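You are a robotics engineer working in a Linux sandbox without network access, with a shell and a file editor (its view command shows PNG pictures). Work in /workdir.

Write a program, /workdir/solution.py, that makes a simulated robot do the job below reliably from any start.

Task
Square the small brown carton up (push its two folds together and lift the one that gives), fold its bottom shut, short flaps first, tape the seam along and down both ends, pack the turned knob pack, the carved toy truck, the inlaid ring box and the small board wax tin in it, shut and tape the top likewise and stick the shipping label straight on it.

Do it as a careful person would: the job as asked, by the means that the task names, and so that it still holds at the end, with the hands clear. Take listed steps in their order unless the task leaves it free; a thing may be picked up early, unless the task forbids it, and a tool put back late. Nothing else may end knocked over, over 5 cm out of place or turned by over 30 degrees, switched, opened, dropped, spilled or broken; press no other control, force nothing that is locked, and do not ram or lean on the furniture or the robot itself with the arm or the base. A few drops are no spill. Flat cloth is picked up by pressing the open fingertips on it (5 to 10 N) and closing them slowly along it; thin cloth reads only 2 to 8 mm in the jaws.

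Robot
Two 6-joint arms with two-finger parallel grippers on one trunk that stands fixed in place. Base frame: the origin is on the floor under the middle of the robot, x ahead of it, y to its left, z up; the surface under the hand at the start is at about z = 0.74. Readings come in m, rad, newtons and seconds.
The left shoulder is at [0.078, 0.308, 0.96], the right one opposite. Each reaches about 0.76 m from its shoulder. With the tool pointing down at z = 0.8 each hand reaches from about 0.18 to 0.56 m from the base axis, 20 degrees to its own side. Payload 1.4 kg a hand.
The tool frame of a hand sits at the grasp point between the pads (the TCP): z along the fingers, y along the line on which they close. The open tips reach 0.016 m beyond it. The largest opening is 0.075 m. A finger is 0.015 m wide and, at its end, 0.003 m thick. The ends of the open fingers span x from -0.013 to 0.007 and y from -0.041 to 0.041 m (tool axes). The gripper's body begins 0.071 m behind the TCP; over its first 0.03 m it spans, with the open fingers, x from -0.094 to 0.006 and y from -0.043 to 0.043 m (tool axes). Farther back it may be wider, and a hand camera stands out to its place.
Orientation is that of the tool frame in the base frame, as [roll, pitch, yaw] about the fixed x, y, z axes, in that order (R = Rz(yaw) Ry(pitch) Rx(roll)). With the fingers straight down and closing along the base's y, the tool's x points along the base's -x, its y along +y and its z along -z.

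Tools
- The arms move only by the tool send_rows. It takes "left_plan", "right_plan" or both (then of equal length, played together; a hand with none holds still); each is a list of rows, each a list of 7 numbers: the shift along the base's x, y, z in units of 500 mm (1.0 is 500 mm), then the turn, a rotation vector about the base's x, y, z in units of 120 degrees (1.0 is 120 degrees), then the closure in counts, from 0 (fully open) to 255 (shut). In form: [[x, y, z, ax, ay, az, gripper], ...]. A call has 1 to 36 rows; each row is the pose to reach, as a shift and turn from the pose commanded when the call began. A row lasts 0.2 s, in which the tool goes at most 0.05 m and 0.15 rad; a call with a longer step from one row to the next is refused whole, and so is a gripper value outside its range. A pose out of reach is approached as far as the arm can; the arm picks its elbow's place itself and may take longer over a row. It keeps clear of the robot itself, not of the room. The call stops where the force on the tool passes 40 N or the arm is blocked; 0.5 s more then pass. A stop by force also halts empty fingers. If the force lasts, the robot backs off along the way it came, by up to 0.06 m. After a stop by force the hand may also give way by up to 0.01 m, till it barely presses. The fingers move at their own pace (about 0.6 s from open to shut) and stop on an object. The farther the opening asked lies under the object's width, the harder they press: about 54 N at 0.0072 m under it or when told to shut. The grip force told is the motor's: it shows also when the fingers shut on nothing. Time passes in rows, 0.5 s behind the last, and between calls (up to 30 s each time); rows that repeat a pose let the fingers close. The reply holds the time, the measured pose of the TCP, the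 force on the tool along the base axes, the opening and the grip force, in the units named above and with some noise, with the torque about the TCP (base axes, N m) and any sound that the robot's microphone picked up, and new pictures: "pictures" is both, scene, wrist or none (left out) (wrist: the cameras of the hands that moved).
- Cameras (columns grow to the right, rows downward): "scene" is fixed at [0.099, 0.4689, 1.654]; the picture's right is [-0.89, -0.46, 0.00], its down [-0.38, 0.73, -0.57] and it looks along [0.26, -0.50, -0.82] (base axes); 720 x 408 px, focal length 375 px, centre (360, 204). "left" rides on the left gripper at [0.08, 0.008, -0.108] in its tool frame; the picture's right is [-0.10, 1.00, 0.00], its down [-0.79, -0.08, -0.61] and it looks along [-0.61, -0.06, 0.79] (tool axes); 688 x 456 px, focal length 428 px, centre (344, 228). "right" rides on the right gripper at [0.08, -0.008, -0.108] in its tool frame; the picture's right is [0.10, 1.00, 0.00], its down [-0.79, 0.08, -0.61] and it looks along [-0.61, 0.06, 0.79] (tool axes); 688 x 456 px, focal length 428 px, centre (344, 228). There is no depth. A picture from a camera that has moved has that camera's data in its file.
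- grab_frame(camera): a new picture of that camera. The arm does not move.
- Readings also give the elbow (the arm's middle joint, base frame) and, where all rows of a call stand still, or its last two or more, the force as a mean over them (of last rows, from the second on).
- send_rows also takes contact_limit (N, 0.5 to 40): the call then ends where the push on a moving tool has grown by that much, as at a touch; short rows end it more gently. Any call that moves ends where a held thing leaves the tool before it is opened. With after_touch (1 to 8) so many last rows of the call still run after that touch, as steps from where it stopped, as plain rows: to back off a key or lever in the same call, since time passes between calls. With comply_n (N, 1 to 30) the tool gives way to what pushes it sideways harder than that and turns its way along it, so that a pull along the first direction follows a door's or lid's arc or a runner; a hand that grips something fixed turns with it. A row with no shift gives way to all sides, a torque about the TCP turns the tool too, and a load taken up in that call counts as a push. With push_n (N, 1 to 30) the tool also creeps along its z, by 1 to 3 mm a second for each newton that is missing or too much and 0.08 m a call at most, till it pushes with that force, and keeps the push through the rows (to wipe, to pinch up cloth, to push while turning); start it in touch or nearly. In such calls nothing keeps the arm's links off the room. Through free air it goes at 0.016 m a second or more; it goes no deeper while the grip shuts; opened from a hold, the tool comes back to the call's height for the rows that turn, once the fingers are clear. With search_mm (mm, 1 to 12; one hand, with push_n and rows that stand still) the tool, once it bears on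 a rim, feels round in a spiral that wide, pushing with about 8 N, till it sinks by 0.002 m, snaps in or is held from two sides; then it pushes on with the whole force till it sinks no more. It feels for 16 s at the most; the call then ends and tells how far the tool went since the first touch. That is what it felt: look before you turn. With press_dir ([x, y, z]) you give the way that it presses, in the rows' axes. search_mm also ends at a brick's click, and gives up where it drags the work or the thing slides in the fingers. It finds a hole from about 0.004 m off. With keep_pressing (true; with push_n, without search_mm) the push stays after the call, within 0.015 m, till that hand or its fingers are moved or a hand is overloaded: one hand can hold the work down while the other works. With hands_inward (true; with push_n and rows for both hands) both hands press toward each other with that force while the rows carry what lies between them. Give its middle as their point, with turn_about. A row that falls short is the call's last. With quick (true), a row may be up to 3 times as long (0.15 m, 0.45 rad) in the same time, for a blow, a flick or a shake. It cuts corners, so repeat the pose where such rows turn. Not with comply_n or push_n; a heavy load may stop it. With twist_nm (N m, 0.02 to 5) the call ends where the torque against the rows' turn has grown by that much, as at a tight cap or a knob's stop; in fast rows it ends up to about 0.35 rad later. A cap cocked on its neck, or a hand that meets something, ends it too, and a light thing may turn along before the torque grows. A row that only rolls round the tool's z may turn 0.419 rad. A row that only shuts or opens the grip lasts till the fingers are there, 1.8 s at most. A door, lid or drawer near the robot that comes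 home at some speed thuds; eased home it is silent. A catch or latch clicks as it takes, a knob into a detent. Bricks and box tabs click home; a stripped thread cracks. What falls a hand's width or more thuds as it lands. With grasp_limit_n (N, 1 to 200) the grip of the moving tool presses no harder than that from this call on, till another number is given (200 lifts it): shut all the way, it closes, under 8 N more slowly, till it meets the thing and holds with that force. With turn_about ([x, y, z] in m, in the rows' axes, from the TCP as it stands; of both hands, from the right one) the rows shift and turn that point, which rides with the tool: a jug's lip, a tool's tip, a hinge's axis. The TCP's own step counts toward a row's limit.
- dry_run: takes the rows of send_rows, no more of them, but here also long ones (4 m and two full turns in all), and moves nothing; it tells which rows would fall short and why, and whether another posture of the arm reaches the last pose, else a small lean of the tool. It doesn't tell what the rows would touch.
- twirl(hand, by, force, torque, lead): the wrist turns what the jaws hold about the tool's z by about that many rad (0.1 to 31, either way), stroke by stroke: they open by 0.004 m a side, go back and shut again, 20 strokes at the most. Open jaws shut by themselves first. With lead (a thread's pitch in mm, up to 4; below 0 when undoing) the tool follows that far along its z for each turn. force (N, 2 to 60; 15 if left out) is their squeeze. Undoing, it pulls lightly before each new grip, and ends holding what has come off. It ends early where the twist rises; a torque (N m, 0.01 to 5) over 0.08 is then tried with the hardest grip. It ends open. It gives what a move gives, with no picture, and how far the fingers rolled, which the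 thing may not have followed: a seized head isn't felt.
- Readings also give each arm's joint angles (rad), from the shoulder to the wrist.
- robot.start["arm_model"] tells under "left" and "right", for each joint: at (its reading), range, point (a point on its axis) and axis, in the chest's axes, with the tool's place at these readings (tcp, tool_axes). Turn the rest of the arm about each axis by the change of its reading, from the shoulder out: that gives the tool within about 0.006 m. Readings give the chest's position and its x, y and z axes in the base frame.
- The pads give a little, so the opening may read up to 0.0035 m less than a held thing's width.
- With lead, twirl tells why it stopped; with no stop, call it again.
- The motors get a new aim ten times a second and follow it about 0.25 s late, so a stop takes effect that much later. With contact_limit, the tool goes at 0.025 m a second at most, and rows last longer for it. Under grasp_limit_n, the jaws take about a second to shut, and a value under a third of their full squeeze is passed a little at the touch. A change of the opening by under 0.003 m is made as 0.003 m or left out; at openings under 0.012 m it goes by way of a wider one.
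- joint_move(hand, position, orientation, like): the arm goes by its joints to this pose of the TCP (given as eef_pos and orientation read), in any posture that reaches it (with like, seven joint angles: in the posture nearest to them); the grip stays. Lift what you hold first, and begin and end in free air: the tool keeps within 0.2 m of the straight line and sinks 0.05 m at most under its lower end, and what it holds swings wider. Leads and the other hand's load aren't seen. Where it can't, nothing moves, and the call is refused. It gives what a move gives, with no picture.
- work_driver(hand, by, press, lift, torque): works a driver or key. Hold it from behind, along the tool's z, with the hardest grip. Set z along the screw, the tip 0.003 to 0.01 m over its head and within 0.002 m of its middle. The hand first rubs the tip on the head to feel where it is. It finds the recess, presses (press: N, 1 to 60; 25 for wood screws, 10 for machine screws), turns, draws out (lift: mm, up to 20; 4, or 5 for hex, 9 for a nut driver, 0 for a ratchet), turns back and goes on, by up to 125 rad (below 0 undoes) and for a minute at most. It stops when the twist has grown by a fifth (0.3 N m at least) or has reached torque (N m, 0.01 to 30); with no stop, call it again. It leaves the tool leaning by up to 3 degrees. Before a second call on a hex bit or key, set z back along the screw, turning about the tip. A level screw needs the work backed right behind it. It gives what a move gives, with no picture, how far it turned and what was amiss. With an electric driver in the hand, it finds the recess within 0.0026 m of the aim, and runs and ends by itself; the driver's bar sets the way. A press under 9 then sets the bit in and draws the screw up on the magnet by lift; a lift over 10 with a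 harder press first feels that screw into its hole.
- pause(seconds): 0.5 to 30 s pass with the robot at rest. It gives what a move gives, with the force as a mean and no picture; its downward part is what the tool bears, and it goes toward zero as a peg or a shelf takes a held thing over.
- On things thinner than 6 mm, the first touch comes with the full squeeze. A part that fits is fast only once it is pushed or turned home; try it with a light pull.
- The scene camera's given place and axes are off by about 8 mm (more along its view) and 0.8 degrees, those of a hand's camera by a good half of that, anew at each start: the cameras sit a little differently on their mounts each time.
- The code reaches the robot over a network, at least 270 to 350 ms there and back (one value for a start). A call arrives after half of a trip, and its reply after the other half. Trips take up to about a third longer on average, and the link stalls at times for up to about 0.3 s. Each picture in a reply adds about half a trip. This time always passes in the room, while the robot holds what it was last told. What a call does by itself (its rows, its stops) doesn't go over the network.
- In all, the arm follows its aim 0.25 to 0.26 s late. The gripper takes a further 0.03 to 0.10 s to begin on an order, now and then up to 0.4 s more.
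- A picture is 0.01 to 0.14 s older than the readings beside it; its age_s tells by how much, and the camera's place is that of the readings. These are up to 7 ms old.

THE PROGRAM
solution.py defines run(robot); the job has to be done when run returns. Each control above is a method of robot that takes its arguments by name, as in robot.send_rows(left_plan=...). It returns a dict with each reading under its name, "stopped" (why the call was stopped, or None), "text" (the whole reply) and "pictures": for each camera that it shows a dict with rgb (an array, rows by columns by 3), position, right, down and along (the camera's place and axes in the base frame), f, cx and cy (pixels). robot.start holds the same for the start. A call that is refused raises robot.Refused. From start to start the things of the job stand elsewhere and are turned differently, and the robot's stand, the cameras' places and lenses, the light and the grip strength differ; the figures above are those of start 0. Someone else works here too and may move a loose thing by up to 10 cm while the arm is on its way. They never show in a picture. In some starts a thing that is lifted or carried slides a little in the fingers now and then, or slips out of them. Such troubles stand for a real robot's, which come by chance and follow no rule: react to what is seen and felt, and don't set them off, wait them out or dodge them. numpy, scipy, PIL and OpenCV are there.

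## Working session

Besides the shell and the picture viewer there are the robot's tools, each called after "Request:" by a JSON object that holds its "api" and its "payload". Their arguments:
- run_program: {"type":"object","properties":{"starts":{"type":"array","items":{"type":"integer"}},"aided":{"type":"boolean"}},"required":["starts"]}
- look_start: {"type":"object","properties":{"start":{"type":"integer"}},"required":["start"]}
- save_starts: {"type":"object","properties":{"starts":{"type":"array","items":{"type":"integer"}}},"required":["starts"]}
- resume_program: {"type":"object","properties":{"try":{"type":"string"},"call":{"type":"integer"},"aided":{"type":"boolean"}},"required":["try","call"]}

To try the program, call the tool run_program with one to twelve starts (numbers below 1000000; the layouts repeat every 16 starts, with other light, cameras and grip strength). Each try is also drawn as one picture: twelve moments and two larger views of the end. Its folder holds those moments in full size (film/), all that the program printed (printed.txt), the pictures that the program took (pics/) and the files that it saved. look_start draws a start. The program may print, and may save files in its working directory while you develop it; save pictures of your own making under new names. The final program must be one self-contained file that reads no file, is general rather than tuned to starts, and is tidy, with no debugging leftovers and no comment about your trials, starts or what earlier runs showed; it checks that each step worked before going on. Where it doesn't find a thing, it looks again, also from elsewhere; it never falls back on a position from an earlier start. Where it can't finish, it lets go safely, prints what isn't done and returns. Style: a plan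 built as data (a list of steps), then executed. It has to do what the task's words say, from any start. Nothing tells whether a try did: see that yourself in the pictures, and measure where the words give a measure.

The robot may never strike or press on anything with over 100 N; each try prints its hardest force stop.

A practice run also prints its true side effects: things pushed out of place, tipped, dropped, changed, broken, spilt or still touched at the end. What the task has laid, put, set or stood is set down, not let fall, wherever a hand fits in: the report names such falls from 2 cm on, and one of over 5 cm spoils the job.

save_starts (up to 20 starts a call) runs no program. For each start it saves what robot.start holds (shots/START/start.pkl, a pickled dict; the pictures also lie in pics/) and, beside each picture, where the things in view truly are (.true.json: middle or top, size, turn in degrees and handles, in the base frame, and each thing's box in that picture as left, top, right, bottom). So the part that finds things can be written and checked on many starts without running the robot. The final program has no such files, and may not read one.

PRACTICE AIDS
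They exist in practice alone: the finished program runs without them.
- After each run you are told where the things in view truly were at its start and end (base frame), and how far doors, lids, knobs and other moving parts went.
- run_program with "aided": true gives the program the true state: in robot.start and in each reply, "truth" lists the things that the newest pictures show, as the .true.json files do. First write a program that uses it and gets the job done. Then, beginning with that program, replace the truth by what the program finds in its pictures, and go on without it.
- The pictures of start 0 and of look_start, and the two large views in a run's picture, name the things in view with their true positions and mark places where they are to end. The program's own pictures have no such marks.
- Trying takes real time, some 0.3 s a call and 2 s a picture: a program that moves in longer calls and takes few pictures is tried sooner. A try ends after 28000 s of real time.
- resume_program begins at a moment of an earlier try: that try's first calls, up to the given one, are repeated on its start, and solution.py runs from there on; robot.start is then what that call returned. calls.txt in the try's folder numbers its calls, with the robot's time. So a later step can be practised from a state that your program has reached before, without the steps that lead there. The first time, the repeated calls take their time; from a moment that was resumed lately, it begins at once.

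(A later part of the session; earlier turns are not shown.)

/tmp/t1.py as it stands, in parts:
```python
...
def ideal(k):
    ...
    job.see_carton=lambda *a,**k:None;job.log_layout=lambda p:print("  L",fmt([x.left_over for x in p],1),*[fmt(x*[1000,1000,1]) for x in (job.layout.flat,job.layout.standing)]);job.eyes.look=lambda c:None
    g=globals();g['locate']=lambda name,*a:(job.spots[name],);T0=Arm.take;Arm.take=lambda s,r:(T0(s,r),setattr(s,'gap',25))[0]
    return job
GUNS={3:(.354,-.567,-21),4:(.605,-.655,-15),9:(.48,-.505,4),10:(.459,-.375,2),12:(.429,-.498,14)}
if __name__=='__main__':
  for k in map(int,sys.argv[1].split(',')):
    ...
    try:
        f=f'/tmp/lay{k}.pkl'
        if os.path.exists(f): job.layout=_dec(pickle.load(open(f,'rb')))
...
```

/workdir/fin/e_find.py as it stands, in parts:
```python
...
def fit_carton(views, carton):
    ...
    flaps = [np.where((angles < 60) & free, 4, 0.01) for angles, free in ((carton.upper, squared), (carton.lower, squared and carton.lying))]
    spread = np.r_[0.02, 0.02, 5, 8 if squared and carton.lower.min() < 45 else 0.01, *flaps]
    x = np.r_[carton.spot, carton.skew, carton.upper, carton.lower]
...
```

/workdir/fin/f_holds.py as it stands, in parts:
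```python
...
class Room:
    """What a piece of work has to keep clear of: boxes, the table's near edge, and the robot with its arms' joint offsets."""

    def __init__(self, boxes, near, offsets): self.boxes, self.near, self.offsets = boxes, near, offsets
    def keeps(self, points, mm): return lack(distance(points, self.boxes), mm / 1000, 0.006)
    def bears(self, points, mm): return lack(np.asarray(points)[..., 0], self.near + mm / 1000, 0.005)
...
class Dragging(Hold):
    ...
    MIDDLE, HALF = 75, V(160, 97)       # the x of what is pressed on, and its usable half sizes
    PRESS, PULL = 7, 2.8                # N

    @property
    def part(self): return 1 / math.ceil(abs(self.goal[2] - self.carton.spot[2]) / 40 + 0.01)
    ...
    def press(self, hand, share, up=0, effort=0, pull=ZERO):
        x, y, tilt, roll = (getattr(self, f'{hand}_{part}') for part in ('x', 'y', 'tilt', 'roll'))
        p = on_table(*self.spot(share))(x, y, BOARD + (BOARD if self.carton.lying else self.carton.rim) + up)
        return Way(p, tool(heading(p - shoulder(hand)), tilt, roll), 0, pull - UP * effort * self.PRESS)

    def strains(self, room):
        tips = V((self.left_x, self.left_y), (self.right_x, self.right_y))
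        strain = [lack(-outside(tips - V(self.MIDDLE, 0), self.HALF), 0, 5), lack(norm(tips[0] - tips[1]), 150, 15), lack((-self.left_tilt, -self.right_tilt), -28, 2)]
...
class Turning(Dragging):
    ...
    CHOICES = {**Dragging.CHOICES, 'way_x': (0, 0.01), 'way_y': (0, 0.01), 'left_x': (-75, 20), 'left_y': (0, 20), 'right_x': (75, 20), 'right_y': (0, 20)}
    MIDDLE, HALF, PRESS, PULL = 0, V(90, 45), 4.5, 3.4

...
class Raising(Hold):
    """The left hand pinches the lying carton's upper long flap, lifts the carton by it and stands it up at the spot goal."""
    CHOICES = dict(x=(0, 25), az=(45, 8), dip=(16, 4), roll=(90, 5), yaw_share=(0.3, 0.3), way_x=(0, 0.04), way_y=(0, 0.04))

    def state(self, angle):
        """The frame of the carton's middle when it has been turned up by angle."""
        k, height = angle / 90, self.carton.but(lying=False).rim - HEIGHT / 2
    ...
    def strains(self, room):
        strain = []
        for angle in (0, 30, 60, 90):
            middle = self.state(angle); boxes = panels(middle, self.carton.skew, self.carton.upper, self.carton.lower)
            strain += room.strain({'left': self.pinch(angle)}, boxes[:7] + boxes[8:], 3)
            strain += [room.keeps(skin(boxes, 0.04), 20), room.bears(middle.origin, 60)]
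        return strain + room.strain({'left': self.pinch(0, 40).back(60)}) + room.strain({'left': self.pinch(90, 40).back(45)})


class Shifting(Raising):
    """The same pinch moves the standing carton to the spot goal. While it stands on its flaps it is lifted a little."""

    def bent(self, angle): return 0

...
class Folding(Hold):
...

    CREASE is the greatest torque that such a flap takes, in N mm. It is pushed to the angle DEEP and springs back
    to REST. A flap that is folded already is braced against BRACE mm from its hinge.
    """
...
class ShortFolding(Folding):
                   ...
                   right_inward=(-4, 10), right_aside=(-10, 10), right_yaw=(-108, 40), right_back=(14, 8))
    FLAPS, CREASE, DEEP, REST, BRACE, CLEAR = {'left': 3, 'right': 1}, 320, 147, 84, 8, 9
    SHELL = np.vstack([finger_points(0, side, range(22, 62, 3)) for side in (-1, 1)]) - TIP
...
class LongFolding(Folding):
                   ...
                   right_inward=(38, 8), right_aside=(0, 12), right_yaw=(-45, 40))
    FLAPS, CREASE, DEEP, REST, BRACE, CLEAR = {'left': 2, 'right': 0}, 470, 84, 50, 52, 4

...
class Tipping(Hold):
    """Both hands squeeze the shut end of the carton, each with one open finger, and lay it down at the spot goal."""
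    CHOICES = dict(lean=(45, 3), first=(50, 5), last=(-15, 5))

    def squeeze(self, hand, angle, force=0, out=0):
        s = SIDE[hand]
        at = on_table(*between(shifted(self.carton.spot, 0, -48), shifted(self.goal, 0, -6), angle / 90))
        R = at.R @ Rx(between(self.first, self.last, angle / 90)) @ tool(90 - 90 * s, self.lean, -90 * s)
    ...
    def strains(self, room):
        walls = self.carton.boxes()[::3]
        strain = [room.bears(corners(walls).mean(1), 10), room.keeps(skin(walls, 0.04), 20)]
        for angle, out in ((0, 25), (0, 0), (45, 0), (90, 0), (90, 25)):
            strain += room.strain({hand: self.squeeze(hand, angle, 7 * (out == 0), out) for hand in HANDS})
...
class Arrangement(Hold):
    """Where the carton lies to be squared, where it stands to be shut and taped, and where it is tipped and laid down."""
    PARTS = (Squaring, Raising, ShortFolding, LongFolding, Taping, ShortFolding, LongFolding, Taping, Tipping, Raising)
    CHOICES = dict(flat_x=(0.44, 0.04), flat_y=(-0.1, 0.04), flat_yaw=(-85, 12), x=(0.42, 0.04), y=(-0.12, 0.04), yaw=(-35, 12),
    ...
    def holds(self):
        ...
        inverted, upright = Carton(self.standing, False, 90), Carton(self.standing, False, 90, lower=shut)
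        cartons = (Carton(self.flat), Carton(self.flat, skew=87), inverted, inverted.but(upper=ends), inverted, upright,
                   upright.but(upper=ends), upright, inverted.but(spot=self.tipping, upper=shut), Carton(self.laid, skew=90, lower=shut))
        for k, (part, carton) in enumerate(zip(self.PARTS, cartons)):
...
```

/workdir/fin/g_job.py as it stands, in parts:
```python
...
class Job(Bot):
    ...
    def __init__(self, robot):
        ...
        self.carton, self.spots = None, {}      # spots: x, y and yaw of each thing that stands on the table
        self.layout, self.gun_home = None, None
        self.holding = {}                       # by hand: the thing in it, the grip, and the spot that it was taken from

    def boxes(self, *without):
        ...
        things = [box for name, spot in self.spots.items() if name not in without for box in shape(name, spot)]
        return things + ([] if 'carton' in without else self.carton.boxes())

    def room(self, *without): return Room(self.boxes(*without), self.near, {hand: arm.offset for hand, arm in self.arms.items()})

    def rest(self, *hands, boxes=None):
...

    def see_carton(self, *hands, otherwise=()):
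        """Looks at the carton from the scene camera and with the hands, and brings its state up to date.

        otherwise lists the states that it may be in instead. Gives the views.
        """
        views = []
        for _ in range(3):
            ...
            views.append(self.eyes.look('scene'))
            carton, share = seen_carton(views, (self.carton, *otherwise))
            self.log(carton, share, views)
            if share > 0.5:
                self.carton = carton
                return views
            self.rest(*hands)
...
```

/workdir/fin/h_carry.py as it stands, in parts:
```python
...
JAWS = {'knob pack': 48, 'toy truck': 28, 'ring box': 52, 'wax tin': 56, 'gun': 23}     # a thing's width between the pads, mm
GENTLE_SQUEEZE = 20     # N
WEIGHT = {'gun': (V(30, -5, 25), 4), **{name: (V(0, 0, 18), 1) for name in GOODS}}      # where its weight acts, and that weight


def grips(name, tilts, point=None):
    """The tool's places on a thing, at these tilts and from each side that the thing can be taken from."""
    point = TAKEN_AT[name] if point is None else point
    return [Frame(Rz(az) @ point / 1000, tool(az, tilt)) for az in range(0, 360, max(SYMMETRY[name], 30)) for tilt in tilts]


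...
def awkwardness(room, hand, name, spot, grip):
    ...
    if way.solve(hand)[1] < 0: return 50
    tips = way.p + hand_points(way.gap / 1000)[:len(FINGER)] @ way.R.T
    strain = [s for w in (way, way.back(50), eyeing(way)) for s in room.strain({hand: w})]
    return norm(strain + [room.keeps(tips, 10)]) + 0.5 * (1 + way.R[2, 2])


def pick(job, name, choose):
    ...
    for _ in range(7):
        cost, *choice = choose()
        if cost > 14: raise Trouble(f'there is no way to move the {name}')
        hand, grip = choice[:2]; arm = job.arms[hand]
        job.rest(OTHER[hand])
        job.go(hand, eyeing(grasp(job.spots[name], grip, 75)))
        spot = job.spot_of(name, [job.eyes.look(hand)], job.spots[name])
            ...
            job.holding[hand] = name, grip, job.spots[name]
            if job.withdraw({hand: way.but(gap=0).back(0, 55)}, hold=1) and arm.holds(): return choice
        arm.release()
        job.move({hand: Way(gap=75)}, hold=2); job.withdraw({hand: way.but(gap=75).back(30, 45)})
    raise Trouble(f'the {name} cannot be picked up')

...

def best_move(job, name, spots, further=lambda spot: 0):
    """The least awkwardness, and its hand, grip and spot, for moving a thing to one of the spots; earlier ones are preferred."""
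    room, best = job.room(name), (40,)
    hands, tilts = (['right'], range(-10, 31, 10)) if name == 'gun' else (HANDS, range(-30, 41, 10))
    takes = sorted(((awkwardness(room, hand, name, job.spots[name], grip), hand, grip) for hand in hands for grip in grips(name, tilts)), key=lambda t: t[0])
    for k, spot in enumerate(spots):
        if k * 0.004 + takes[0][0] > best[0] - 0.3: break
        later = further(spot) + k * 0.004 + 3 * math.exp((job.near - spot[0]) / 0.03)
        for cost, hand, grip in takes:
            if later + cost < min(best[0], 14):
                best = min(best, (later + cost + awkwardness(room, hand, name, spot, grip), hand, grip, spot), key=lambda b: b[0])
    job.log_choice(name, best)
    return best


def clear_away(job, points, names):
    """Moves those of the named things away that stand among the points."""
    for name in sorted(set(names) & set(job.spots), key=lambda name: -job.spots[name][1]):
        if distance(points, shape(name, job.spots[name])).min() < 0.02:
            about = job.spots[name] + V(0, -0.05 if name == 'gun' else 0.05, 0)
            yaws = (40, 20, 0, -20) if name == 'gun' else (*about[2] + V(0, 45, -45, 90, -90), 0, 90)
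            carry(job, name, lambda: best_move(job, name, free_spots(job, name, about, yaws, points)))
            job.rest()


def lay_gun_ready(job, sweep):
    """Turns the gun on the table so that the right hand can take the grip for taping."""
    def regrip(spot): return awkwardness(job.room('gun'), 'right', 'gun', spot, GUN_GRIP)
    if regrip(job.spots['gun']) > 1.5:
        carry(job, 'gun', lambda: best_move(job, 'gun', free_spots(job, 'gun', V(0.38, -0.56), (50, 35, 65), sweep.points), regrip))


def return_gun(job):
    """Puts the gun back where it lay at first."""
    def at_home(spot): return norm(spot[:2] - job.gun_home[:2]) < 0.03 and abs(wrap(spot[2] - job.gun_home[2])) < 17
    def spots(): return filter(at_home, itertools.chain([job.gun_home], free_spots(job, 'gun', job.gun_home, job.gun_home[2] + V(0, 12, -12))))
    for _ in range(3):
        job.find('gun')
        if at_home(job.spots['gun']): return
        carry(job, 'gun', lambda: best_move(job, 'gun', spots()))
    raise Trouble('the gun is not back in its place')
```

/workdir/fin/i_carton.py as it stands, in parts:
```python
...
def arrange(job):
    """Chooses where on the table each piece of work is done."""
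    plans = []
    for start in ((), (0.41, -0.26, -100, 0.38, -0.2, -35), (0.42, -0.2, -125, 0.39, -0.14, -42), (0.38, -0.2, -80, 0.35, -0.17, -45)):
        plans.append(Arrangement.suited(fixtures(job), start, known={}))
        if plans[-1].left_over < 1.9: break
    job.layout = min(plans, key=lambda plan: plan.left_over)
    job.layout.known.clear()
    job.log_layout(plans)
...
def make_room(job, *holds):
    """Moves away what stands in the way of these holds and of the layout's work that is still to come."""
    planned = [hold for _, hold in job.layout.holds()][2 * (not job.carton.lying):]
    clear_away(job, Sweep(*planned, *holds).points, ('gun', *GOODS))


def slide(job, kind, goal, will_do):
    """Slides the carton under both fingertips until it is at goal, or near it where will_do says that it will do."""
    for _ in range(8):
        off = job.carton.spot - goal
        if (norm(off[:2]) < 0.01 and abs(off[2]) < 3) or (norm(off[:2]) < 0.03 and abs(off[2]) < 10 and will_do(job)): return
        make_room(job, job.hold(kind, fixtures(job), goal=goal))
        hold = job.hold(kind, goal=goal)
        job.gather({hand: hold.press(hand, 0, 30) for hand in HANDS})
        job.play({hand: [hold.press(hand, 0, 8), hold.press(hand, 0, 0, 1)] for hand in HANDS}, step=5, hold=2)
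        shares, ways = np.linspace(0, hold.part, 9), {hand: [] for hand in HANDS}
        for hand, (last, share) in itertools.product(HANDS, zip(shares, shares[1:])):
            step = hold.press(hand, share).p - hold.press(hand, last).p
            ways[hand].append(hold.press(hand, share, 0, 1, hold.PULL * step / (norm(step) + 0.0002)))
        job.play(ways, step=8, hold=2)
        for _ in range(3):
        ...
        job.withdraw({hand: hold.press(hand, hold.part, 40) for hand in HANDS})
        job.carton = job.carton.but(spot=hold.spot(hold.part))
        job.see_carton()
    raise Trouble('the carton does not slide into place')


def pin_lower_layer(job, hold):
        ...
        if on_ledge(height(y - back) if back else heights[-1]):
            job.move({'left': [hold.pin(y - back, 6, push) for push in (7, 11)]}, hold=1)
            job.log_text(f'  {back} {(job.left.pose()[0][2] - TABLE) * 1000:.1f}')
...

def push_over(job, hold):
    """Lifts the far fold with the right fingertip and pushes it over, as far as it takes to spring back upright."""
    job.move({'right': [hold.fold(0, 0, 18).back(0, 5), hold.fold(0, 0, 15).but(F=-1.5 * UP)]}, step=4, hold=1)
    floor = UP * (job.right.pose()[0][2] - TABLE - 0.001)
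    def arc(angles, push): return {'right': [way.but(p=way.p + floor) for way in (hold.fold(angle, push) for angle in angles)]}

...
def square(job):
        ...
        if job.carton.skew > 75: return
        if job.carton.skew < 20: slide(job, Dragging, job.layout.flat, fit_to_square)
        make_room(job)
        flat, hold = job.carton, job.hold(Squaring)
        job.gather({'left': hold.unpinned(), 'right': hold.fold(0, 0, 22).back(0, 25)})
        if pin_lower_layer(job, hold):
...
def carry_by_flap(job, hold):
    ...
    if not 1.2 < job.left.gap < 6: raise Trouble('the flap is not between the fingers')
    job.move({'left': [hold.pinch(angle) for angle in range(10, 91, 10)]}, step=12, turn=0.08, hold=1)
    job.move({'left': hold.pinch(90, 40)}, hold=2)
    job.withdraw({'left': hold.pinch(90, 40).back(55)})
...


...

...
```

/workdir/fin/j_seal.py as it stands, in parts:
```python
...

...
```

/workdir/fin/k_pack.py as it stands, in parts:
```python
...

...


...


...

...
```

```bash
cd /workdir && cat > /tmp/e4.py <<'E'
exec(open('/workdir/tools/ed.py').read())
# survey
sub('fin/g_job.py',
"""        for _ in range(4):
            spot = feeder(views) if name == 'feeder' else leaflet(views, job.boxes()) if name == 'leaflet' else job.spot_of(name, views)
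""","""        for witnesses in (2, 2, 2, 1):
            spot = feeder(views) if name == 'feeder' else leaflet(views, job.boxes()) if name == 'leaflet' else job.spot_of(name, views, None, witnesses)
""",
"""        self.layout, self.gun_home = None, None
""","""        self.doubts = []                        # other states that the carton may be in, until it has been seen
        self.layout, self.gun_home = None, None
        self.missed = []                        # the hands and waypoints of grasps that came to nothing
""",
"""        return things + ([] if 'carton' in without else self.carton.boxes())

    def room(self, *without): return Room(self.boxes(*without), self.near, {hand: arm.offset for hand, arm in self.arms.items()})
""","""        return things + [box for carton in (self.carton, *self.doubts) if 'carton' not in without for box in carton.boxes()]

    def room(self, *without): return Room(self.boxes(*without), self.near, {hand: arm.offset for hand, arm in self.arms.items()}, self.missed)

    def expect(self, carton, *otherwise):
        \"\"\"Notes the state that the carton is about to be brought into. It may stay as it is, or end otherwise.\"\"\"
        self.carton, self.doubts = carton, [self.carton, *otherwise]
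""",
'''    def see_carton(self, *hands, otherwise=()):
        """Looks at the carton from the scene camera and with the hands, and brings its state up to date.

        otherwise lists the states that it may be in instead. Gives the views.
        """
''','''    def see_carton(self, *hands):
        """Looks at the carton from the scene camera and with the hands, and brings its state up to date. Gives the views."""
''',
"seen_carton(views, (self.carton, *otherwise))","seen_carton(views, (self.carton, *self.doubts))",
"""                self.carton = carton
                return views""","""                self.carton, self.doubts = carton, []
                return views""")
sub('fin/e_find.py',"8 if squared and carton.lower.min() < 45 else 0.01","8 if carton.skew > 6 and carton.lower.min() < 45 else 0.01")
# holds
sub('fin/f_holds.py',
'''    """What a piece of work has to keep clear of: boxes, the table's near edge, and the robot with its arms' joint offsets."""

    def __init__(self, boxes, near, offsets): self.boxes, self.near, self.offsets = boxes, near, offsets
''','''    """What a piece of work has to keep clear of: boxes, the table's near edge, the robot with its arms' joint offsets,
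    and grasps that were missed."""

    def __init__(self, boxes, near, offsets, missed=()): self.boxes, self.near, self.offsets, self.missed = boxes, near, offsets, missed
''',
"""        p = on_table(*self.spot(share))(x, y, BOARD + (BOARD if self.carton.lying else self.carton.rim) + up)
""","""        top = BOARD + WIDTH * sin(self.carton.skew) * min(up / 30, 1) if self.carton.lying else self.carton.rim
        p = on_table(*self.spot(share))(x, y, top + BOARD + up)
""",
"""    PRESS, PULL = 7, 2.8                # N
""","""    PRESS, PULL = 7, 2.8                # N
    LOST = V(0.004, 0.004, 3)           # by how much the carton usually falls short of a stroke
""",
"MIDDLE, HALF, PRESS, PULL = 0, V(90, 45), 4.5, 3.4","MIDDLE, HALF, PRESS, PULL, LOST = 0, V(90, 45), 4.5, 3.4, V(0.004, 0.004, 7)",
"""        for angle in (0, 30, 60, 90):
            middle = self.state(angle); boxes = panels(middle, self.carton.skew, self.carton.upper, self.carton.lower)
            strain += room.strain({'left': self.pinch(angle)}, boxes[:7] + boxes[8:], 3)
            strain += [room.keeps(skin(boxes, 0.04), 20), room.bears(middle.origin, 60)]
""","""        for angle in (0, 30, 60, 90):
            middle = self.state(angle); boxes = panels(middle, self.carton.skew, self.carton.upper, self.carton.lower)
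            strain += room.strain({'left': self.pinch(angle)}, boxes[:7] + boxes[8:], 3) + [room.bears(middle.origin, 60)]
            points, lag = skin(boxes, 0.04), Rz(middle.spot()[2]) @ V(0, self.LAG / 1000, 0)
            if angle: strain.append(room.keeps(np.vstack([points, points[points[:, 2] < TABLE + 0.08] + lag]), 20))
""",
"""way_x=(0, 0.04), way_y=(0, 0.04))

    def state""","""way_x=(0, 0.04), way_y=(0, 0.04))
    LAG = 30        # how far the lower end may trail behind, mm

    def state""",
'''While it stands on its flaps it is lifted a little."""
''','''While it stands on its flaps it is lifted a little."""
    LAG = 0
''',
"""        strain = [room.bears(corners(walls).mean(1), 10), room.keeps(skin(walls, 0.04), 20)]
        for angle, out""","""        strain = [room.bears(corners(walls).mean(1), 10), room.keeps(skin(walls + self.laid().boxes(), 0.04), 20)]
        for angle, out""",
"""last=(-15, 5))

""","""last=(-15, 5))

    def laid(self): return Carton(self.goal, skew=90, lower=self.carton.upper)

""",
"PARTS = (Squaring, Raising, ShortFolding, LongFolding, Taping, ShortFolding, LongFolding, Taping, Tipping, Raising)",
"PARTS = (Squaring, Raising, ShortFolding, LongFolding, Taping, Tipping, Raising, ShortFolding, LongFolding, Taping)",
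"""inverted.but(upper=ends), inverted, upright,
                   upright.but(upper=ends), upright, inverted.but(spot=self.tipping, upper=shut), Carton(self.laid, skew=90, lower=shut))""",
"""inverted.but(upper=ends), inverted,
                   inverted.but(spot=self.tipping, upper=shut), Carton(self.laid, skew=90, lower=shut), upright, upright.but(upper=ends), upright)""",
"""    def strains(self, room):
        for key, hold in self.holds():""",'''    def to_come(self, carton):
        """The holds of the work that is still to be done on a carton in this state."""
        return [hold for _, hold in self.holds()][((2, 0), (7, 6))[int(carton.lower.min() > 45)][carton.lying]:]

    def strains(self, room):
        for key, hold in self.holds():''',
"""    CREASE is the greatest torque that such a flap takes, in N mm. It is pushed to the angle DEEP and springs back
    to REST. A flap that is folded already is braced against BRACE mm from its hinge.""",
"""    CREASE is the greatest torque that such a flap takes, in N mm. It is pushed to the angle DEEP, the fingers aiming
    PAST degrees farther since they give, and springs back to REST. A flap that is folded already is braced against
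    BRACE mm from its hinge.""",
"FLAPS, CREASE, DEEP, REST, BRACE, CLEAR = {'left': 3, 'right': 1}, 320, 147, 84, 8, 9","FLAPS, CREASE, DEEP, PAST, REST, BRACE, CLEAR = {'left': 3, 'right': 1}, 320, 147, 9, 84, 8, 9",
"FLAPS, CREASE, DEEP, REST, BRACE, CLEAR = {'left': 2, 'right': 0}, 470, 84, 50, 52, 4","FLAPS, CREASE, DEEP, PAST, REST, BRACE, CLEAR = {'left': 2, 'right': 0}, 470, 84, 0, 50, 52, 4")
sub('fin/j_seal.py',
"(angles > hold.DEEP - 4) |","(angles > hold.DEEP + hold.PAST - 4) |",
"min(max(angles.min(), 0) + 28, hold.DEEP))","min(max(angles.min(), 0) + 28, hold.DEEP + hold.PAST))",
"not (contrasts < 0.15).any()","(contrasts < 0.15).sum() < 2",
"lay_gun_ready(job, Sweep(*[hold for _, hold in job.layout.holds()][2:]))","lay_gun_ready(job)")
sub('fin/l_label.py',"[hold.dab(x, y, 3), hold.dab(x, y, 0, force)]}, step=5, hold=2)","[hold.dab(x, y, 3), *(hold.dab(x, y, 0, force) for force in (2, 4, 6))]}, step=5, hold=1)",
"def dab(job, hold, x, y, force=6):","def dab(job, hold, x, y):")
# carton
sub('fin/i_carton.py',
"""    planned = [hold for _, hold in job.layout.holds()][2 * (not job.carton.lying):]
    clear_away(job, Sweep(*planned, *holds).points, ('gun', *GOODS))
""","""    clear_away(job, Sweep(*job.layout.to_come(job.carton), *holds).points, ('gun', *GOODS))
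""",
'''    """Slides the carton under both fingertips until it is at goal, or near it where will_do says that it will do."""
    for _ in range(8):
        off = job.carton.spot - goal
        if (norm(off[:2]) < 0.01 and abs(off[2]) < 3) or (norm(off[:2]) < 0.03 and abs(off[2]) < 10 and will_do(job)): return
        make_room(job, job.hold(kind, fixtures(job), goal=goal))
        hold = job.hold(kind, goal=goal)
''','''    """Slides the carton under both fingertips until it is at goal, or near it where will_do says that it will do.

    Each stroke aims past the goal by as much as the last one fell short.
    """
    lost = kind.LOST
    for stroke in range(9):
        off = job.carton.spot - goal
        far = max(norm(off[:2]) / 0.01, abs(off[2]) / 3)
        if far < 1 + stroke // 4 or (far < 3.3 and will_do(job)): return
        aim = goal - np.sign(off) * np.minimum(lost, 3 * abs(off))
        make_room(job, job.hold(kind, fixtures(job), goal=aim))
        hold = job.hold(kind, goal=aim)
''',
"""        job.carton = job.carton.but(spot=hold.spot(hold.part))
        job.see_carton()
""","""        job.carton = job.carton.but(spot=hold.spot(hold.part))
        job.see_carton()
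        lost = np.clip((job.carton.spot - hold.spot(hold.part)) * np.sign(off), 0, V(0.012, 0.012, 14))
""",
"for push in (7, 11)]","for push in (7, 10, 13)]",
"""        if job.carton.skew < 20: slide(job, Dragging, job.layout.flat, fit_to_square)
        make_room(job)
        flat, hold = job.carton, job.hold(Squaring)
""","""        if job.carton.skew < 40: slide(job, Dragging, job.layout.flat, fit_to_square)
        make_room(job)
        hold = job.hold(Squaring)
""",
"""            push_over(job, hold)
            job.carton = job.carton.but(skew=90)
        job.withdraw({'left': hold.unpinned()})
        job.see_carton(otherwise=[flat])
""","""            job.expect(*(job.carton.but(skew=skew) for skew in (90, 18, 40, 65)))
            push_over(job, hold)
        job.withdraw({'left': hold.unpinned()})
        job.see_carton()
""",
"""    job.move({'left': [hold.pinch(angle) for angle in range(10, 91, 10)]}""","""    job.expect(job.carton.but(spot=hold.goal, lying=False))
    job.move({'left': [hold.pinch(angle) for angle in range(10, 91, 10)]}""",
"""    job.carton = job.carton.but(spot=hold.goal, lying=False)
    job.see_carton(otherwise=[hold.carton])
""","""    job.see_carton()
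""",
"""    hold, standing = job.hold(Tipping, goal=job.layout.laid), job.carton
""","""    hold = job.hold(Tipping, goal=job.layout.laid)
""",
"""    job.play(both(0, 7), hold=2)
""","""    job.play(both(0, 7), hold=2)
    job.expect(hold.laid())
""",
"""    job.carton = Carton(hold.goal, skew=90, lower=standing.upper)
    job.see_carton(otherwise=[standing])
""","""    job.see_carton()
""")
sub('fin/z_plan.py',"TRIES = 3","TRIES = 5","        if succeeds(job, step, *args): return True\n","        if not job.doubts and succeeds(job, step, *args): return True\n")
# carrying
sub('fin/h_carry.py',
"""    point = TAKEN_AT[name] if point is None else point
    return [Frame(Rz(az) @ point / 1000, tool(az, tilt)) for az in range(0, 360, max(SYMMETRY[name], 30)) for tilt in tilts]
""","""    point, sides = TAKEN_AT[name] if point is None else point, range(0, 360, np.clip(SYMMETRY[name], 30, 180))
    return [Frame(Rz(az * (name in GOODS)) @ point / 1000, tool(az, tilt)) for az in sides for tilt in tilts]
""",
"""    tips = way.p + hand_points(way.gap / 1000)[:len(FINGER)] @ way.R.T
    strain = [s for w in (way, way.back(50), eyeing(way)) for s in room.strain({hand: w})]
    return norm(strain + [room.keeps(tips, 10)]) + 0.5 * (1 + way.R[2, 2])
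""","""    points = way.p + hand_points(way.gap / 1000) @ way.R.T
    strain = [s for w in (way, way.back(50), eyeing(way)) for s in room.strain({hand: w}, shape(name, spot)[::2] * (name == 'gun'))]
    missed = sum(hand == other and norm(way.p - w.p) < 0.02 and norm(way.R - w.R) < 0.4 for other, w in room.missed)
    return norm(strain + [room.keeps(points[:len(FINGER)], 10), room.keeps(points[len(FINGER):], 28) / 2]) + 0.5 * (1 + way.R[2, 2]) + 3 * missed
""",
"""        cost, *choice = choose()
        if cost > 14: raise Trouble(f'there is no way to move the {name}')
""","""        cost, *choice = choose()
        if cost > HOPELESS:
            if job.find(name) > 0.01: continue
            raise Trouble(f'there is no way to move the {name}')
""",
"""            if job.withdraw({hand: way.but(gap=0).back(0, 55)}, hold=1) and arm.holds(): return choice
""","""            if job.withdraw({hand: way.but(gap=0).back(0, 55)}, hold=1) and arm.holds(): return choice
        else:
            job.missed.append((hand, way))
""",
"GENTLE_SQUEEZE = 20     # N\n","GENTLE_SQUEEZE = 20     # N\nHOPELESS = 14           # an awkwardness at which a move is not tried\n")
cut('fin/h_carry.py','def best_move',None,'''def best_move(job, name, spots, further=lambda spot: 0):
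    """The least awkwardness, and its hand, grip and spot, for moving a thing to one of the spots; earlier ones are preferred.

    further(spot) is the awkwardness of what is to be done with the thing from there.
    """
    room, best = job.room(name), (40,)
    hands, tilts = (['right'], range(-50, 51, 10)) if name == 'gun' else (HANDS, range(-30, 41, 10))
    takes = sorted(((awkwardness(room, hand, name, job.spots[name], grip), hand, grip) for hand in hands for grip in grips(name, tilts)), key=lambda t: t[0])
    for k, spot in enumerate(spots):
        if k * 0.004 + takes[0][0] > best[0] - 0.3: break
        place, move = k * 0.004 + 3 * math.exp((job.near - spot[0]) / 0.03), (best[0],)
        for cost, hand, grip in takes:
            if place + cost < min(move[0], HOPELESS):
                move = min(move, (place + cost + awkwardness(room, hand, name, spot, grip), hand, grip, spot), key=lambda m: m[0])
        if move[1:]: best = min(best, (move[0] + further(spot), *move[1:]), key=lambda m: m[0])
    job.log_choice(name, best)
    return best


def taking_later(job, name):
    """A function of a spot: how awkward it will be to take one of the goods from there when the carton stands ready for it."""
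    room = job.room('carton', 'gun', *GOODS)
    room.boxes += Carton(job.layout.standing, False, 90, lower=[90] * 4).boxes()
    return lambda spot: min(awkwardness(room, hand, name, spot, grip) for hand in HANDS for grip in grips(name, (0, 20, 40)))


def clear_away(job, points, names):
    """Moves those of the named things away that stand among the points, or that could not be taken from their spots later."""
    for name in sorted(set(names) & set(job.spots), key=lambda name: -job.spots[name][1]):
        spot = job.spots[name]
        if name == 'gun': about, yaws, later = spot - V(0, 0.05, 0), (40, 20, 0, -20), lambda spot: 0
        else: about, yaws, later = spot + V(0, 0.05, 0), (*spot[2] + V(0, 45, -45, 90, -90), 0, 90), taking_later(job, name)
        def choose(): return best_move(job, name, free_spots(job, name, about, yaws, points), later)

        if distance(points, shape(name, spot)).min() < 0.02 or (later(spot) > 8 and choose()[0] < 6):
            carry(job, name, choose)
            job.rest()


def move_gun(job, yaw, spots, further=lambda spot: 0):
    """Carries the gun to one of spots(), which are turned to about yaw. Where one grip will not do, it stops half way."""
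    def direct(): return best_move(job, 'gun', spots(), further)
    def half_way():
        turn = job.spots['gun'][2] + wrap(yaw - job.spots['gun'][2]) / 2
        return best_move(job, 'gun', free_spots(job, 'gun', V(0.42, -0.5), turn + V(0, 25, -25)))

    if direct()[0] > 8 and half_way()[0] < direct()[0] - 4: carry(job, 'gun', half_way)
    carry(job, 'gun', direct)


def lay_gun_ready(job):
    """Turns the gun on the table so that the right hand can take the grip for taping."""
    def regrip(spot): return awkwardness(job.room('gun'), 'right', 'gun', spot, GUN_GRIP)
    if regrip(job.spots['gun']) > 1.5:
        points = Sweep(*job.layout.to_come(job.carton)).points
        move_gun(job, 50, lambda: free_spots(job, 'gun', V(0.38, -0.56), (50, 35, 65), points), regrip)


def return_gun(job):
    """Puts the gun back where it lay at first."""
    def at_home(spot): return norm(spot[:2] - job.gun_home[:2]) < 0.03 and abs(wrap(spot[2] - job.gun_home[2])) < 17
    def spots(): return filter(at_home, itertools.chain([job.gun_home], free_spots(job, 'gun', job.gun_home, job.gun_home[2] + V(0, 12, -12))))
    for _ in range(3):
        job.find('gun')
        if at_home(job.spots['gun']): return
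        move_gun(job, job.gun_home[2], spots)
    raise Trouble('the gun is not back in its place')
''')
cut('fin/k_pack.py','def packing_take','def hand_over','''def packing_take(job, name):
    """A function of a spot: the awkwardness, hand and grip of the best way to take a thing from there for its slot.

    Only the right hand reaches into the carton.
    """
    room, takes = job.room(name), grips(name, SLOTS[name][3:4], held_at(name))
    return lambda spot: min(((awkwardness(room, 'right', name, spot, grip), 'right', grip) for grip in takes), key=lambda t: t[0])


''')
sub('fin/k_pack.py',"where a hand that reaches its slot can take it: first between the arms, then to the right one.","where the right hand can take it for its slot: first between the arms, then to the right.",
"(74, 20, 0, 38, 12, -2, 28, 3)","(74, 19, 0, 40, 11, -2, 28, 3)")
sub('src/devtail.py',"""vars(job).setdefault('holding', {})
    if job.layout and not hasattr(job.layout, 'laid'):
        L = job.layout; L.tip_x, L.tip_y, L.tip_yaw = L.tipping - L.standing
        job.layout = Arrangement([getattr(L, n, c[0]) for n, c in Arrangement.CHOICES.items()], known={})
""","""vars(job).setdefault('holding', {}); vars(job).setdefault('doubts', []); vars(job).setdefault('missed', [])
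    if job.layout and hasattr(job.layout, '8 lean'):
        L = job.layout; old = {'5': '8', '6': '9', '7': '5', '8': '6', '9': '7'}
        job.layout = Arrangement([getattr(L, old.get(n[0], n[0]) + n[1:], c[0]) for n, c in Arrangement.CHOICES.items()], known={})
""")
E
python3 /tmp/e4.py && cat > /tmp/t3.py <<'E'
src=open('/tmp/t1.py').read();exec(src[:src.index("if __name__")])
for k in map(int,sys.argv[1].split(',')):
    job=ideal(k);t=time.time();job.log_hold=lambda h:None
    old=_dec(pickle.load(open(f'/tmp/old/lay{k}.pkl','rb')))
    print('==',k,'old',f'{old.left_over:.1f}',fmt(old.flat*[1000,1000,1]),fmt(old.standing*[1000,1000,1]),end=' ')
    arrange(job);pickle.dump(_enc(job.layout),open(f'/tmp/lay{k}.pkl','wb'))
    print('      ',*[f'{type(h).__name__[:4]}:{why(h,fixtures(job),0.9)}' for _,h in job.layout.holds() if why(h,fixtures(job),0.9)],'cpu',round(time.time()-t),flush=True)
E
mkdir -p /tmp/old; mv /tmp/lay*.pkl /tmp/old/; export OMP_NUM_THREADS=1 OPENBLAS_NUM_THREADS=1; (python3 /tmp/t3.py 0,1,2,3,4,5,6,7 > /tmp/o1.txt 2>&1 & python3 /tmp/t3.py 8,9,10,11,12,13,14,15 > /tmp/o2.txt 2>&1; wait; cat /tmp/o1.txt /tmp/o2.txt)
```

```text
== 0 old 1.7 [439 -100 -71] [413 -71 -42]   L [0.9] [429 -42 -66] [409 -89 -44]
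       cpu 24
== 1 old 1.0 [463 -227 -92] [411 -155 -41]   L [17.2 1.2] [466 -227 -92] [408 -167 -38]
       Tapi:r:behind=1.2 Tapi:r:behind=1.2 cpu 33
== 2 old 0.3 [462 -100 -81] [410 -86 -44]   L [0.3] [465 -102 -84] [410 -87 -44]
       cpu 24
== 3 old 2.9 [423 -252 -87] [409 -153 -42]   L [5.4 2.9 14.1 11.1] [433 -252 -87] [381 -165 -48]
       Squa:l:self=1.6 other=2.9 Rais:other=1.4 Tapi:r:behind=1.7 Tapi:r:behind=1.7 cpu 76
== 4 old 1.2 [495 -91 -88] [436 -84 -43]   L [1.2] [495 -91 -88] [436 -84 -43]
       Shor:r:work=1.2 cpu 25
== 5 old 1.1 [426 -149 -62] [410 -101 -44]   L [1.0] [420 -139 -63] [410 -86 -42]
       Squa:r:lim=0.9 l:self=1.0 cpu 18
== 6 old 0.3 [467 -192 -94] [409 -122 -44]   L [2.9 0.3] [467 -192 -94] [412 -125 -43]
       cpu 48
== 7 old 0.3 [465 -98 -84] [410 -88 -44]   L [0.3] [465 -98 -84] [410 -88 -44]
       cpu 24
== 8 old 0.3 [461 -93 -79] [410 -87 -44]   L [0.3] [464 -96 -83] [410 -87 -44]
       cpu 23
== 9 old 0.9 [444 -106 -70] [412 -83 -43]   L [1.0] [439 -94 -71] [411 -88 -43]
       Shor:r:work=1.0 cpu 21
== 10 old 0.3 [448 -119 -72] [411 -90 -44]   L [0.9] [445 -105 -73] [412 -77 -42]
       cpu 24
== 11 old 0.7 [461 -255 -107] [422 -131 -36]   L [8.8 2.3 2.3 5.2] [464 -243 -102] [408 -158 -42]
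       Squa:other=2.3 cpu 77
== 12 old 0.3 [467 -180 -85] [411 -95 -44]   L [11.1 0.2] [466 -183 -88] [413 -118 -43]
       cpu 43
== 13 old 1.3 [386 -126 -57] [414 -126 -42]   L [10.4 2.3 2.3 1.8] [446 -239 -82] [396 -142 -48]
       Squa:other=1.8 cpu 66
== 14 old 1.3 [458 -97 -90] [409 -69 -43]   L [0.2] [466 -98 -89] [410 -92 -44]
       cpu 22
== 15 old 0.3 [455 -77 -76] [410 -91 -44]   L [0.3] [455 -77 -76] [410 -91 -44]
       cpu 20
```

```bash
cd /workdir && cat > /tmp/t4.py <<'E'
src=open('/tmp/t1.py').read();exec(src[:src.index("if __name__")])
for k in (1,3,11,13):
    job=ideal(k);job.layout=L=_dec(pickle.load(open(f'/tmp/lay{k}.pkl','rb')));room=fixtures(job)
    F=shape('feeder',job.spots['feeder']);Lf=shape('leaflet',job.spots['leaflet'])
    print(k,'feeder',fmt(job.spots['feeder']*[1000,1000,1]),'near',job.near)
    for a in (2,90,120,137): P=skin(Carton(L.flat,skew=a).boxes(),.02);print('  sq',a,round(distance(P,F).min()*1000),round(distance(P,Lf).min()*1000),end=';')
    print()
    for i in (1,6):
        h=list(L.holds())[i][1]
        for a in (30,45,60,75,90):
            m=h.state(a);P=skin(panels(m,90,h.carton.upper,h.carton.lower),.02);lag=Rz(m.spot()[2])@V(0,.03,0)
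            print('  r',a,round(distance(P,F).min()*1000),round(distance(P[P[:,2]<TABLE+.08]+lag,F).min()*1000),round(distance(P,Lf).min()*1000),round(distance(P[P[:,2]<TABLE+.08]+lag,Lf).min()*1000),end=';')
        print()
    t=time.time();again=Arrangement.suited(room,L.choices,known={});print('  again',f'{L.left_over:.1f} {again.left_over:.1f}',fmt(again.flat*[1000,1000,1]),fmt(again.standing*[1000,1000,1]),round(time.time()-t))
E
python3 /tmp/t4.py
```

```text
1 feeder [474 21 -66] near 0.18
  sq 2 70 16;  sq 90 67 16;  sq 120 33 16;  sq 137 9 16;
  r 30 27 22 140 114;  r 45 29 11 140 130;  r 60 23 20 127 121;  r 75 31 15 106 86;  r 90 43 14 73 53;
  r 30 25 8 164 139;  r 45 35 22 147 134;  r 60 24 20 122 113;  r 75 28 9 98 79;  r 90 52 23 71 51;
  again 1.2 2.3 [466 -210 -89] [409 -165 -37] 15
3 feeder [488 -11 -88] near 0.166
  sq 2 68 10;  sq 90 64 10;  sq 120 19 10;  sq 137 -3 10;
  r 30 72 72 102 75;  r 45 54 53 112 105;  r 60 24 18 97 93;  r 75 15 -4 79 56;  r 90 36 6 54 31;
  r 30 37 24 151 125;  r 45 43 20 131 118;  r 60 20 21 104 95;  r 75 17 -2 80 59;  r 90 40 10 52 29;
  again 2.9 2.9 [432 -251 -87] [373 -171 -52] 11
11 feeder [543 -17 -75] near 0.2
  sq 2 59 74;  sq 90 56 74;  sq 120 18 74;  sq 137 -2 74;
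  r 30 25 21 184 158;  r 45 24 5 175 167;  r 60 23 20 162 156;  r 75 37 16 150 128;  r 90 49 19 143 123;
  r 30 55 39 251 230;  r 45 51 45 219 214;  r 60 37 39 186 179;  r 75 42 16 158 136;  r 90 57 27 141 121;
  again 2.3 2.3 [464 -244 -101] [403 -153 -45] 9
13 feeder [509 12 -59] near 0.184
  sq 2 65 50;  sq 90 58 66;  sq 120 24 66;  sq 137 1 66;
  r 30 20 6 136 111;  r 45 34 18 142 129;  r 60 23 20 136 129;  r 75 30 11 129 109;  r 90 45 15 128 106;
  r 30 48 32 227 204;  r 45 44 33 198 190;  r 60 26 20 169 161;  r 75 34 9 143 121;  r 90 54 35 126 103;
  again 1.8 0.5 [454 -244 -89] [396 -142 -48] 11
```

```bash
cd /workdir && cat > /tmp/e5.py <<'E'
exec(open('/workdir/tools/ed.py').read())
sub('fin/i_carton.py',
"""    plans = []
    for start in""","""    plans = []
    def best(): return min(plans, key=lambda plan: plan.left_over)

    for start in""",
"""    job.layout = min(plans, key=lambda plan: plan.left_over)
""","""    if best().left_over > 1.2: plans.append(Arrangement.suited(fixtures(job), best().choices, known={}))
    job.layout = best()
""")
E
python3 /tmp/e5.py; rm /tmp/lay13.pkl; timeout 570 bash /tmp/all.sh
```

```text
== 0 wax 0.2 l0[323 85][317 140 8]Traceback (most recent call last): File "/tmp/t2.py", line 10, in <module> else: make_room(job);pickle.dump(job.spots,open(f,'wb')) ~~~~~~~~~^^^^^ File "<string>", line 1753, in make_room File "<string>", line 1692, in clear_away File "<string>", line 1638, in carry File "<string>", line 1579, in pick File "<string>", line 1461, in spot_ofValueError: not enough values to unpack (expected 2, got 1)
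== 8 toy 0.1 l0[386 133][395 180 -110]Traceback (most recent call last): File "/tmp/t2.py", line 10, in <module> else: make_room(job);pickle.dump(job.spots,open(f,'wb')) ~~~~~~~~~^^^^^ File "<string>", line 1753, in make_room File "<string>", line 1692, in clear_away File "<string>", line 1638, in carry File "<string>", line 1579, in pick File "<string>", line 1461, in spot_ofValueError: not enough values to unpack (expected 2, got 1)
```

```bash
cd /workdir && sed -i "s/g=globals();g\['locate'\]=lambda name,\*a:(job.spots\[name\],);/job.spot_of=lambda name,*a:job.spots[name];/" /tmp/t1.py; rm -f /tmp/layspots*.pkl; timeout 575 bash /tmp/all.sh
```

```text
== 0 wax 0.2 l0[323 85][317 140 8] toy 5.2 l40[492 17][557 180 97] ring 0.1 l10[363 -55][337 240 -13] knob 3.7 l0[447 208][417 160 -150] K d 50.0 knob 1.8 r30[417 160][337 -260 150] toy 4.5 l30[557 180][437 120 -180] T d 50.0 toy 2.1 l30[437 120][297 -240 120] ring 3.5 l0[337 240][277 220 -180] R d 50.0 ring 0.8 r30[277 220][337 -260 120] W d 3.3 cpu 47 t 446
== 1 gun 0.1 r20[450 -580][455 -660 0] knob 2.7 l20[403 174][375 140 -120] K d 50.0 knob 1.1 r30[375 140][295 -320 -120] toy 0.1 l0[285 207][275 120 150] T d 0.0 R d 4.0 W d 4.5 wax 0.8 r0[249 34][295 -300 -180] cpu 17 t 323
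== 2 toy 0.1 l20[490 38][492 120 2] wax 0.1 l10[343 -40][512 200 0] ring 0.4 r20[458 -61][372 120 45] knob 5.1 l20[403 207][352 220 -120] K d 50.0 knob 0.9 r40[352 220][392 -300 150] toy 5.1 l10[492 120][352 220 60] T d 50.0 toy 0.7 r40[352 220][392 -300 -30] ring 3.1 l10[372 120][372 140 0] R d 50.0 ring 0.8 r30[372 140][372 -280 -30] wax 0.8 l10[512 200][392 160 -180] W d 0.1 cpu 50 t 492
== 3 ring 2.3 l30[394 2][381 60 -19] toy 0.1 l0[278 -17][281 20 30] gun 0.7 r0[354 -567][321 -660 -20] knob 6.3 l10[520 119][381 180 -120] wax 0.1 l0[284 165][281 240 -17] toy 0.1 r0[281 20][261 0 30] knob 5.1 l10[520 119][301 120 150] K d 1.2 T d 0.0 R d 1.2 W d 0.1 cpu 9 t 344
== 4 knob 0.1 l10[507 102][500 160 6] ring 2.5 l40[643 96][620 160 39] toy 0.3 l10[375 83][420 220 13] wax 0.3 l30[384 -74][520 260 0] knob 8.4 l10[500 160][460 140 30] K d 50.0 knob 6.0 r30[460 140][420 -300 -30] toy 3.5 l0[420 220][420 140 30] T d 50.0 toy 1.0 r30[420 140][420 -280 -30] ring 5.1 l30[620 160][400 140 30] R d 50.0 ring 0.8 r30[400 140][420 -300 -30] wax 0.5 l0[520 260][420 140 -120] W d 0.1 cpu 34 t 507
== 5 wax 0.2 l0[306 38][259 80 174] ring 0.1 l20[390 -49][459 200 95] knob 3.2 l30[393 264][279 220 -90] K d 50.0 knob 0.5 r30[279 220][299 -240 -90] T d 50.0 toy 0.5 r30[366 133][299 -240 -90] ring 2.7 l0[459 200][299 160 -120] R d 8.1 ring 0.8 r20[299 160][299 -240 120] W d 8.2 wax 0.5 r0[259 80][319 -240 30] cpu 33 t 433
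== 6 gun 0.1 r20[450 -580][457 -640 20] knob 3.8 l20[580 222][277 160 90] K d 50.0 knob 0.7 r20[277 160][337 -300 -30] toy 2.8 l0[362 194][337 180 30] T d 50.0 toy 0.6 r30[337 180][337 -300 -30] ring 2.8 l0[465 209][337 180 -120] R d 50.0 ring 0.9 r30[337 180][337 -300 -150] W d 4.6 wax 0.8 r10[345 81][317 -280 120] cpu 34 t 444
== 7 ring 0.0 l0[456 74][475 120 -75] wax 0.4 l0[356 52][355 120 -132] knob 6.3 l10[542 285][335 240 60] wax 0.5 l30[355 120][355 280 -132] knob 3.1 l10[542 285][335 120 30] K d 50.0 knob 0.6 r20[335 120][355 -280 -30] toy 2.9 l0[421 213][355 120 -180] T d 50.0 toy 0.6 r20[355 120][355 -280 150] ring 3.1 l10[475 120][335 120 -60] R d 10.4 ring 0.7 r20[335 120][355 -280 -120] wax 0.9 l0[355 280][335 160 -180] W d 0.1 cpu 56 t 477
== 8 toy 0.1 l0[386 133][395 180 -110] knob 0.1 l20[491 68][495 240 -153] wax 0.3 l0[309 -29][375 300 -174] knob 11.7 l0[495 240][475 100 -180] toy 0.2 l0[395 180][375 220 0] knob 5.7 l20[495 240][375 140 -150] K d 50.0 knob 0.7 r30[375 140][375 -280 150] toy 3.0 l0[375 220][375 140 0] T d 50.0 toy 0.5 r30[375 140][375 -280 -30] ring 3.1 l20[560 164][375 140 -180] R d 50.0 ring 0.7 r30[375 140][375 -280 -120] wax 0.8 l0[375 300][395 160 -180] W d 0.1 cpu 51 t 504
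== 9 gun 0.0 r10[480 -505][481 -560 20] knob 2.3 l20[320 332][281 60 60] K d 1.3 toy 1.4 l20[323 158][261 80 -90] T d 0.0 ring 0.8 l10[426 146][281 80 -120] R d 0.0 wax 1.1 l20[573 263][321 160 -180] W d 0.1 cpu 31 t 332
== 10 knob 0.4 l20[471 86][525 200 -55] gun 0.0 r0[459 -375][445 -520 -20] knob 2.6 l30[525 200][265 80 -90] K d 1.3 T d 50.0 toy 0.6 r30[350 192][345 -240 150] ring 1.7 l20[432 170][285 80 150] R d 0.8 wax 1.0 l10[433 332][325 160 -180] W d 0.1 cpu 48 t 359
== 11 ring 0.0 l10[397 -7][355 60 8] gun 0.0 r10[450 -580][475 -640 -20] knob 2.0 l0[455 115][255 120 150] K d 0.0 toy 0.8 l0[394 197][255 80 -90] T d 0.0 R d 1.7 wax 0.7 l20[550 129][315 120 -180] W d 0.1 cpu 11 t 320
== 12 gun 0.0 r0[429 -498][430 -620 0] knob 1.5 l0[512 284][250 120 150] K d 0.0 T d 50.0 toy 2.0 r30[283 240][270 -240 90] ring 0.5 l40[346 79][290 100 -90] R d 0.0 W d 2.8 cpu 11 t 287
== 13 L [10.4 2.3 2.3 1.8 0.5] [396 -142 -48] ring 0.1 l10[356 40][359 80 90] gun 0.1 r20[450 -580][459 -680 0] knob 5.1 l10[492 197][419 180 -120] K d 50.0 knob 3.6 r30[419 180][279 -300 120] toy 2.8 l0[309 204][299 180 -120] T d 50.0 toy 0.8 r20[299 180][259 -260 -90] R d 4.2 W d 3.3 cpu 103 t 353
== 14 knob 2.1 l20[352 358][235 20 -120] K d 0.0 toy 2.1 l20[207 358][235 20 60] T d 0.0 ring 2.7 l10[360 177][355 140 90] R d 50.0 ring 0.8 r30[355 140][335 -260 120] W d 0.3 cpu 36 t 292
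== 15 ring 0.3 l30[450 106][455 160 -190] knob 2.0 l20[485 249][255 80 90] K d 0.9 toy 1.2 l30[359 179][275 80 90] T d 0.3 ring 0.4 l0[455 160][275 120 -30] R d 0.1 wax 0.8 l0[312 304][315 140 -180] W d 0.1 cpu 34 t 343
```

```bash
cd /workdir && cat > /tmp/e6.py <<'E'
exec(open('/workdir/tools/ed.py').read())
sub('fin/k_pack.py',
"""        job.log_text(f'{name} {further.__name__} {further()(job.spots[name]):.1f}')
        if further()(job.spots[name]) > 4.5: carry(job, name, lambda: move(about, further()))
""","""        cost = further()(job.spots[name])
        if cost > 4.5 or (cost > 2.2 and move(about, further())[0] < cost - 1.2): carry(job, name, lambda: move(about, further()))
""")
E
python3 /tmp/e6.py; cat > /tmp/x6.py <<'E'
exec(open('/workdir/tools/L.py').read())
job=load_state('/workdir/runs/099_start31/fail.pkl');print(job.spots['gun'],job.gun_home)
room=job.room('gun')
for spot in ((.592,-.49,116),(.55,-.49,116),(.5,-.49,116),(.5,-.45,180),(.45,-.5,-120),(.6,-.45,60),(.5,-.5,-60),(.45,-.5,0),(.38,-.56,50)):
    job.spots['gun']=V(*spot)
    c=sorted((awkwardness(room,'right','gun',V(*spot),g),round(heading(-g.R[:,0])),round(deg(math.asin(g.R[0,2])))) for g in grips('gun',range(-50,51,10)))
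    t=time.time();print(spot,[(round(float(a),1),b,d) for a,b,d in c[:3]])
    regrip=lambda s:awkwardness(room,'right','gun',s,GUN_GRIP)
    d=best_move(job,'gun',free_spots(job,'gun',V(.38,-.56),(50,35,65)),regrip)
    turn=spot[2]+wrap(50-spot[2])/2;h=best_move(job,'gun',free_spots(job,'gun',V(.42,-.5),turn+V(0,25,-25)));print('     cpu',round(time.time()-t))
E
python3 /tmp/x6.py; grep -i "drop\|fell\|side" runs/099_start31/*.txt | head -5
```

```text
[  0.59244452  -0.4897933  116.0725816 ] [  0.49368875  -0.47724423 -23.10795679]
(0.592, -0.49, 116) [(11.0, 180, -50), (50.0, 0, -50), (50.0, 0, -40)]
  gun #512 21.9 r50[592 -490 116][381 -552 65]
  gun #512 21.9 r50[592 -490 116][421 -492 83]
     cpu 4
(0.55, -0.49, 116) [(7.3, 180, -40), (10.9, 180, -50), (50.0, 0, -50)]
  gun #512 14.6 r40[550 -490 116][381 -552 50]
  gun #512 14.6 r40[550 -490 116][421 -492 83]
     cpu 6
(0.5, -0.49, 116) [(0.9, 180, -30), (2.8, 180, -20), (7.3, 180, -40)]
  gun #512 1.9 r30[500 -490 116][381 -552 50]
  gun #512 1.8 r30[500 -490 116][421 -492 83]
     cpu 1
(0.5, -0.45, 180) [(0.0, 180, -20), (0.9, 180, -30), (7.3, 180, -40)]
  gun #512 0.1 r20[500 -450 180][381 -552 50]
  gun #512 0.1 r20[500 -450 180][421 -492 115]
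     cpu 0
(0.45, -0.5, -120) [(0.0, 0, 0), (0.0, 180, 0), (0.0, 0, 10)]
  gun #512 0.0 r0[450 -500 -120][381 -552 50]
  gun #512 0.0 r0[450 -500 -120][421 -492 -35]
     cpu 0
(0.6, -0.45, 60) [(50.0, 0, -50), (50.0, 0, -40), (50.0, 0, -30)]
  gun #512 40.0 
     cpu 0
(0.5, -0.5, -60) [(0.0, 0, 0), (0.0, 0, 10), (0.0, 0, 20)]
  gun #512 0.0 r0[500 -500 -60][381 -552 50]
  gun #512 0.0 r0[500 -500 -60][421 -492 -5]
     cpu 0
(0.45, -0.5, 0) [(0.0, 0, 0), (0.0, 0, 10), (0.0, 0, 20)]
  gun #512 0.0 r0[450 -500 0][381 -552 50]
  gun #512 0.0 r0[450 -500 0][421 -492 25]
     cpu 0
(0.38, -0.56, 50) [(0.0, 0, 0), (0.0, 180, 0), (0.0, 0, 10)]
  gun #512 0.0 r0[380 -560 50][381 -552 50]
  gun #512 0.0 r0[380 -560 50][421 -492 50]
     cpu 0
runs/099_start31/log.txt:7 lay it on its side #475 cpu16 real1598 m268 
```

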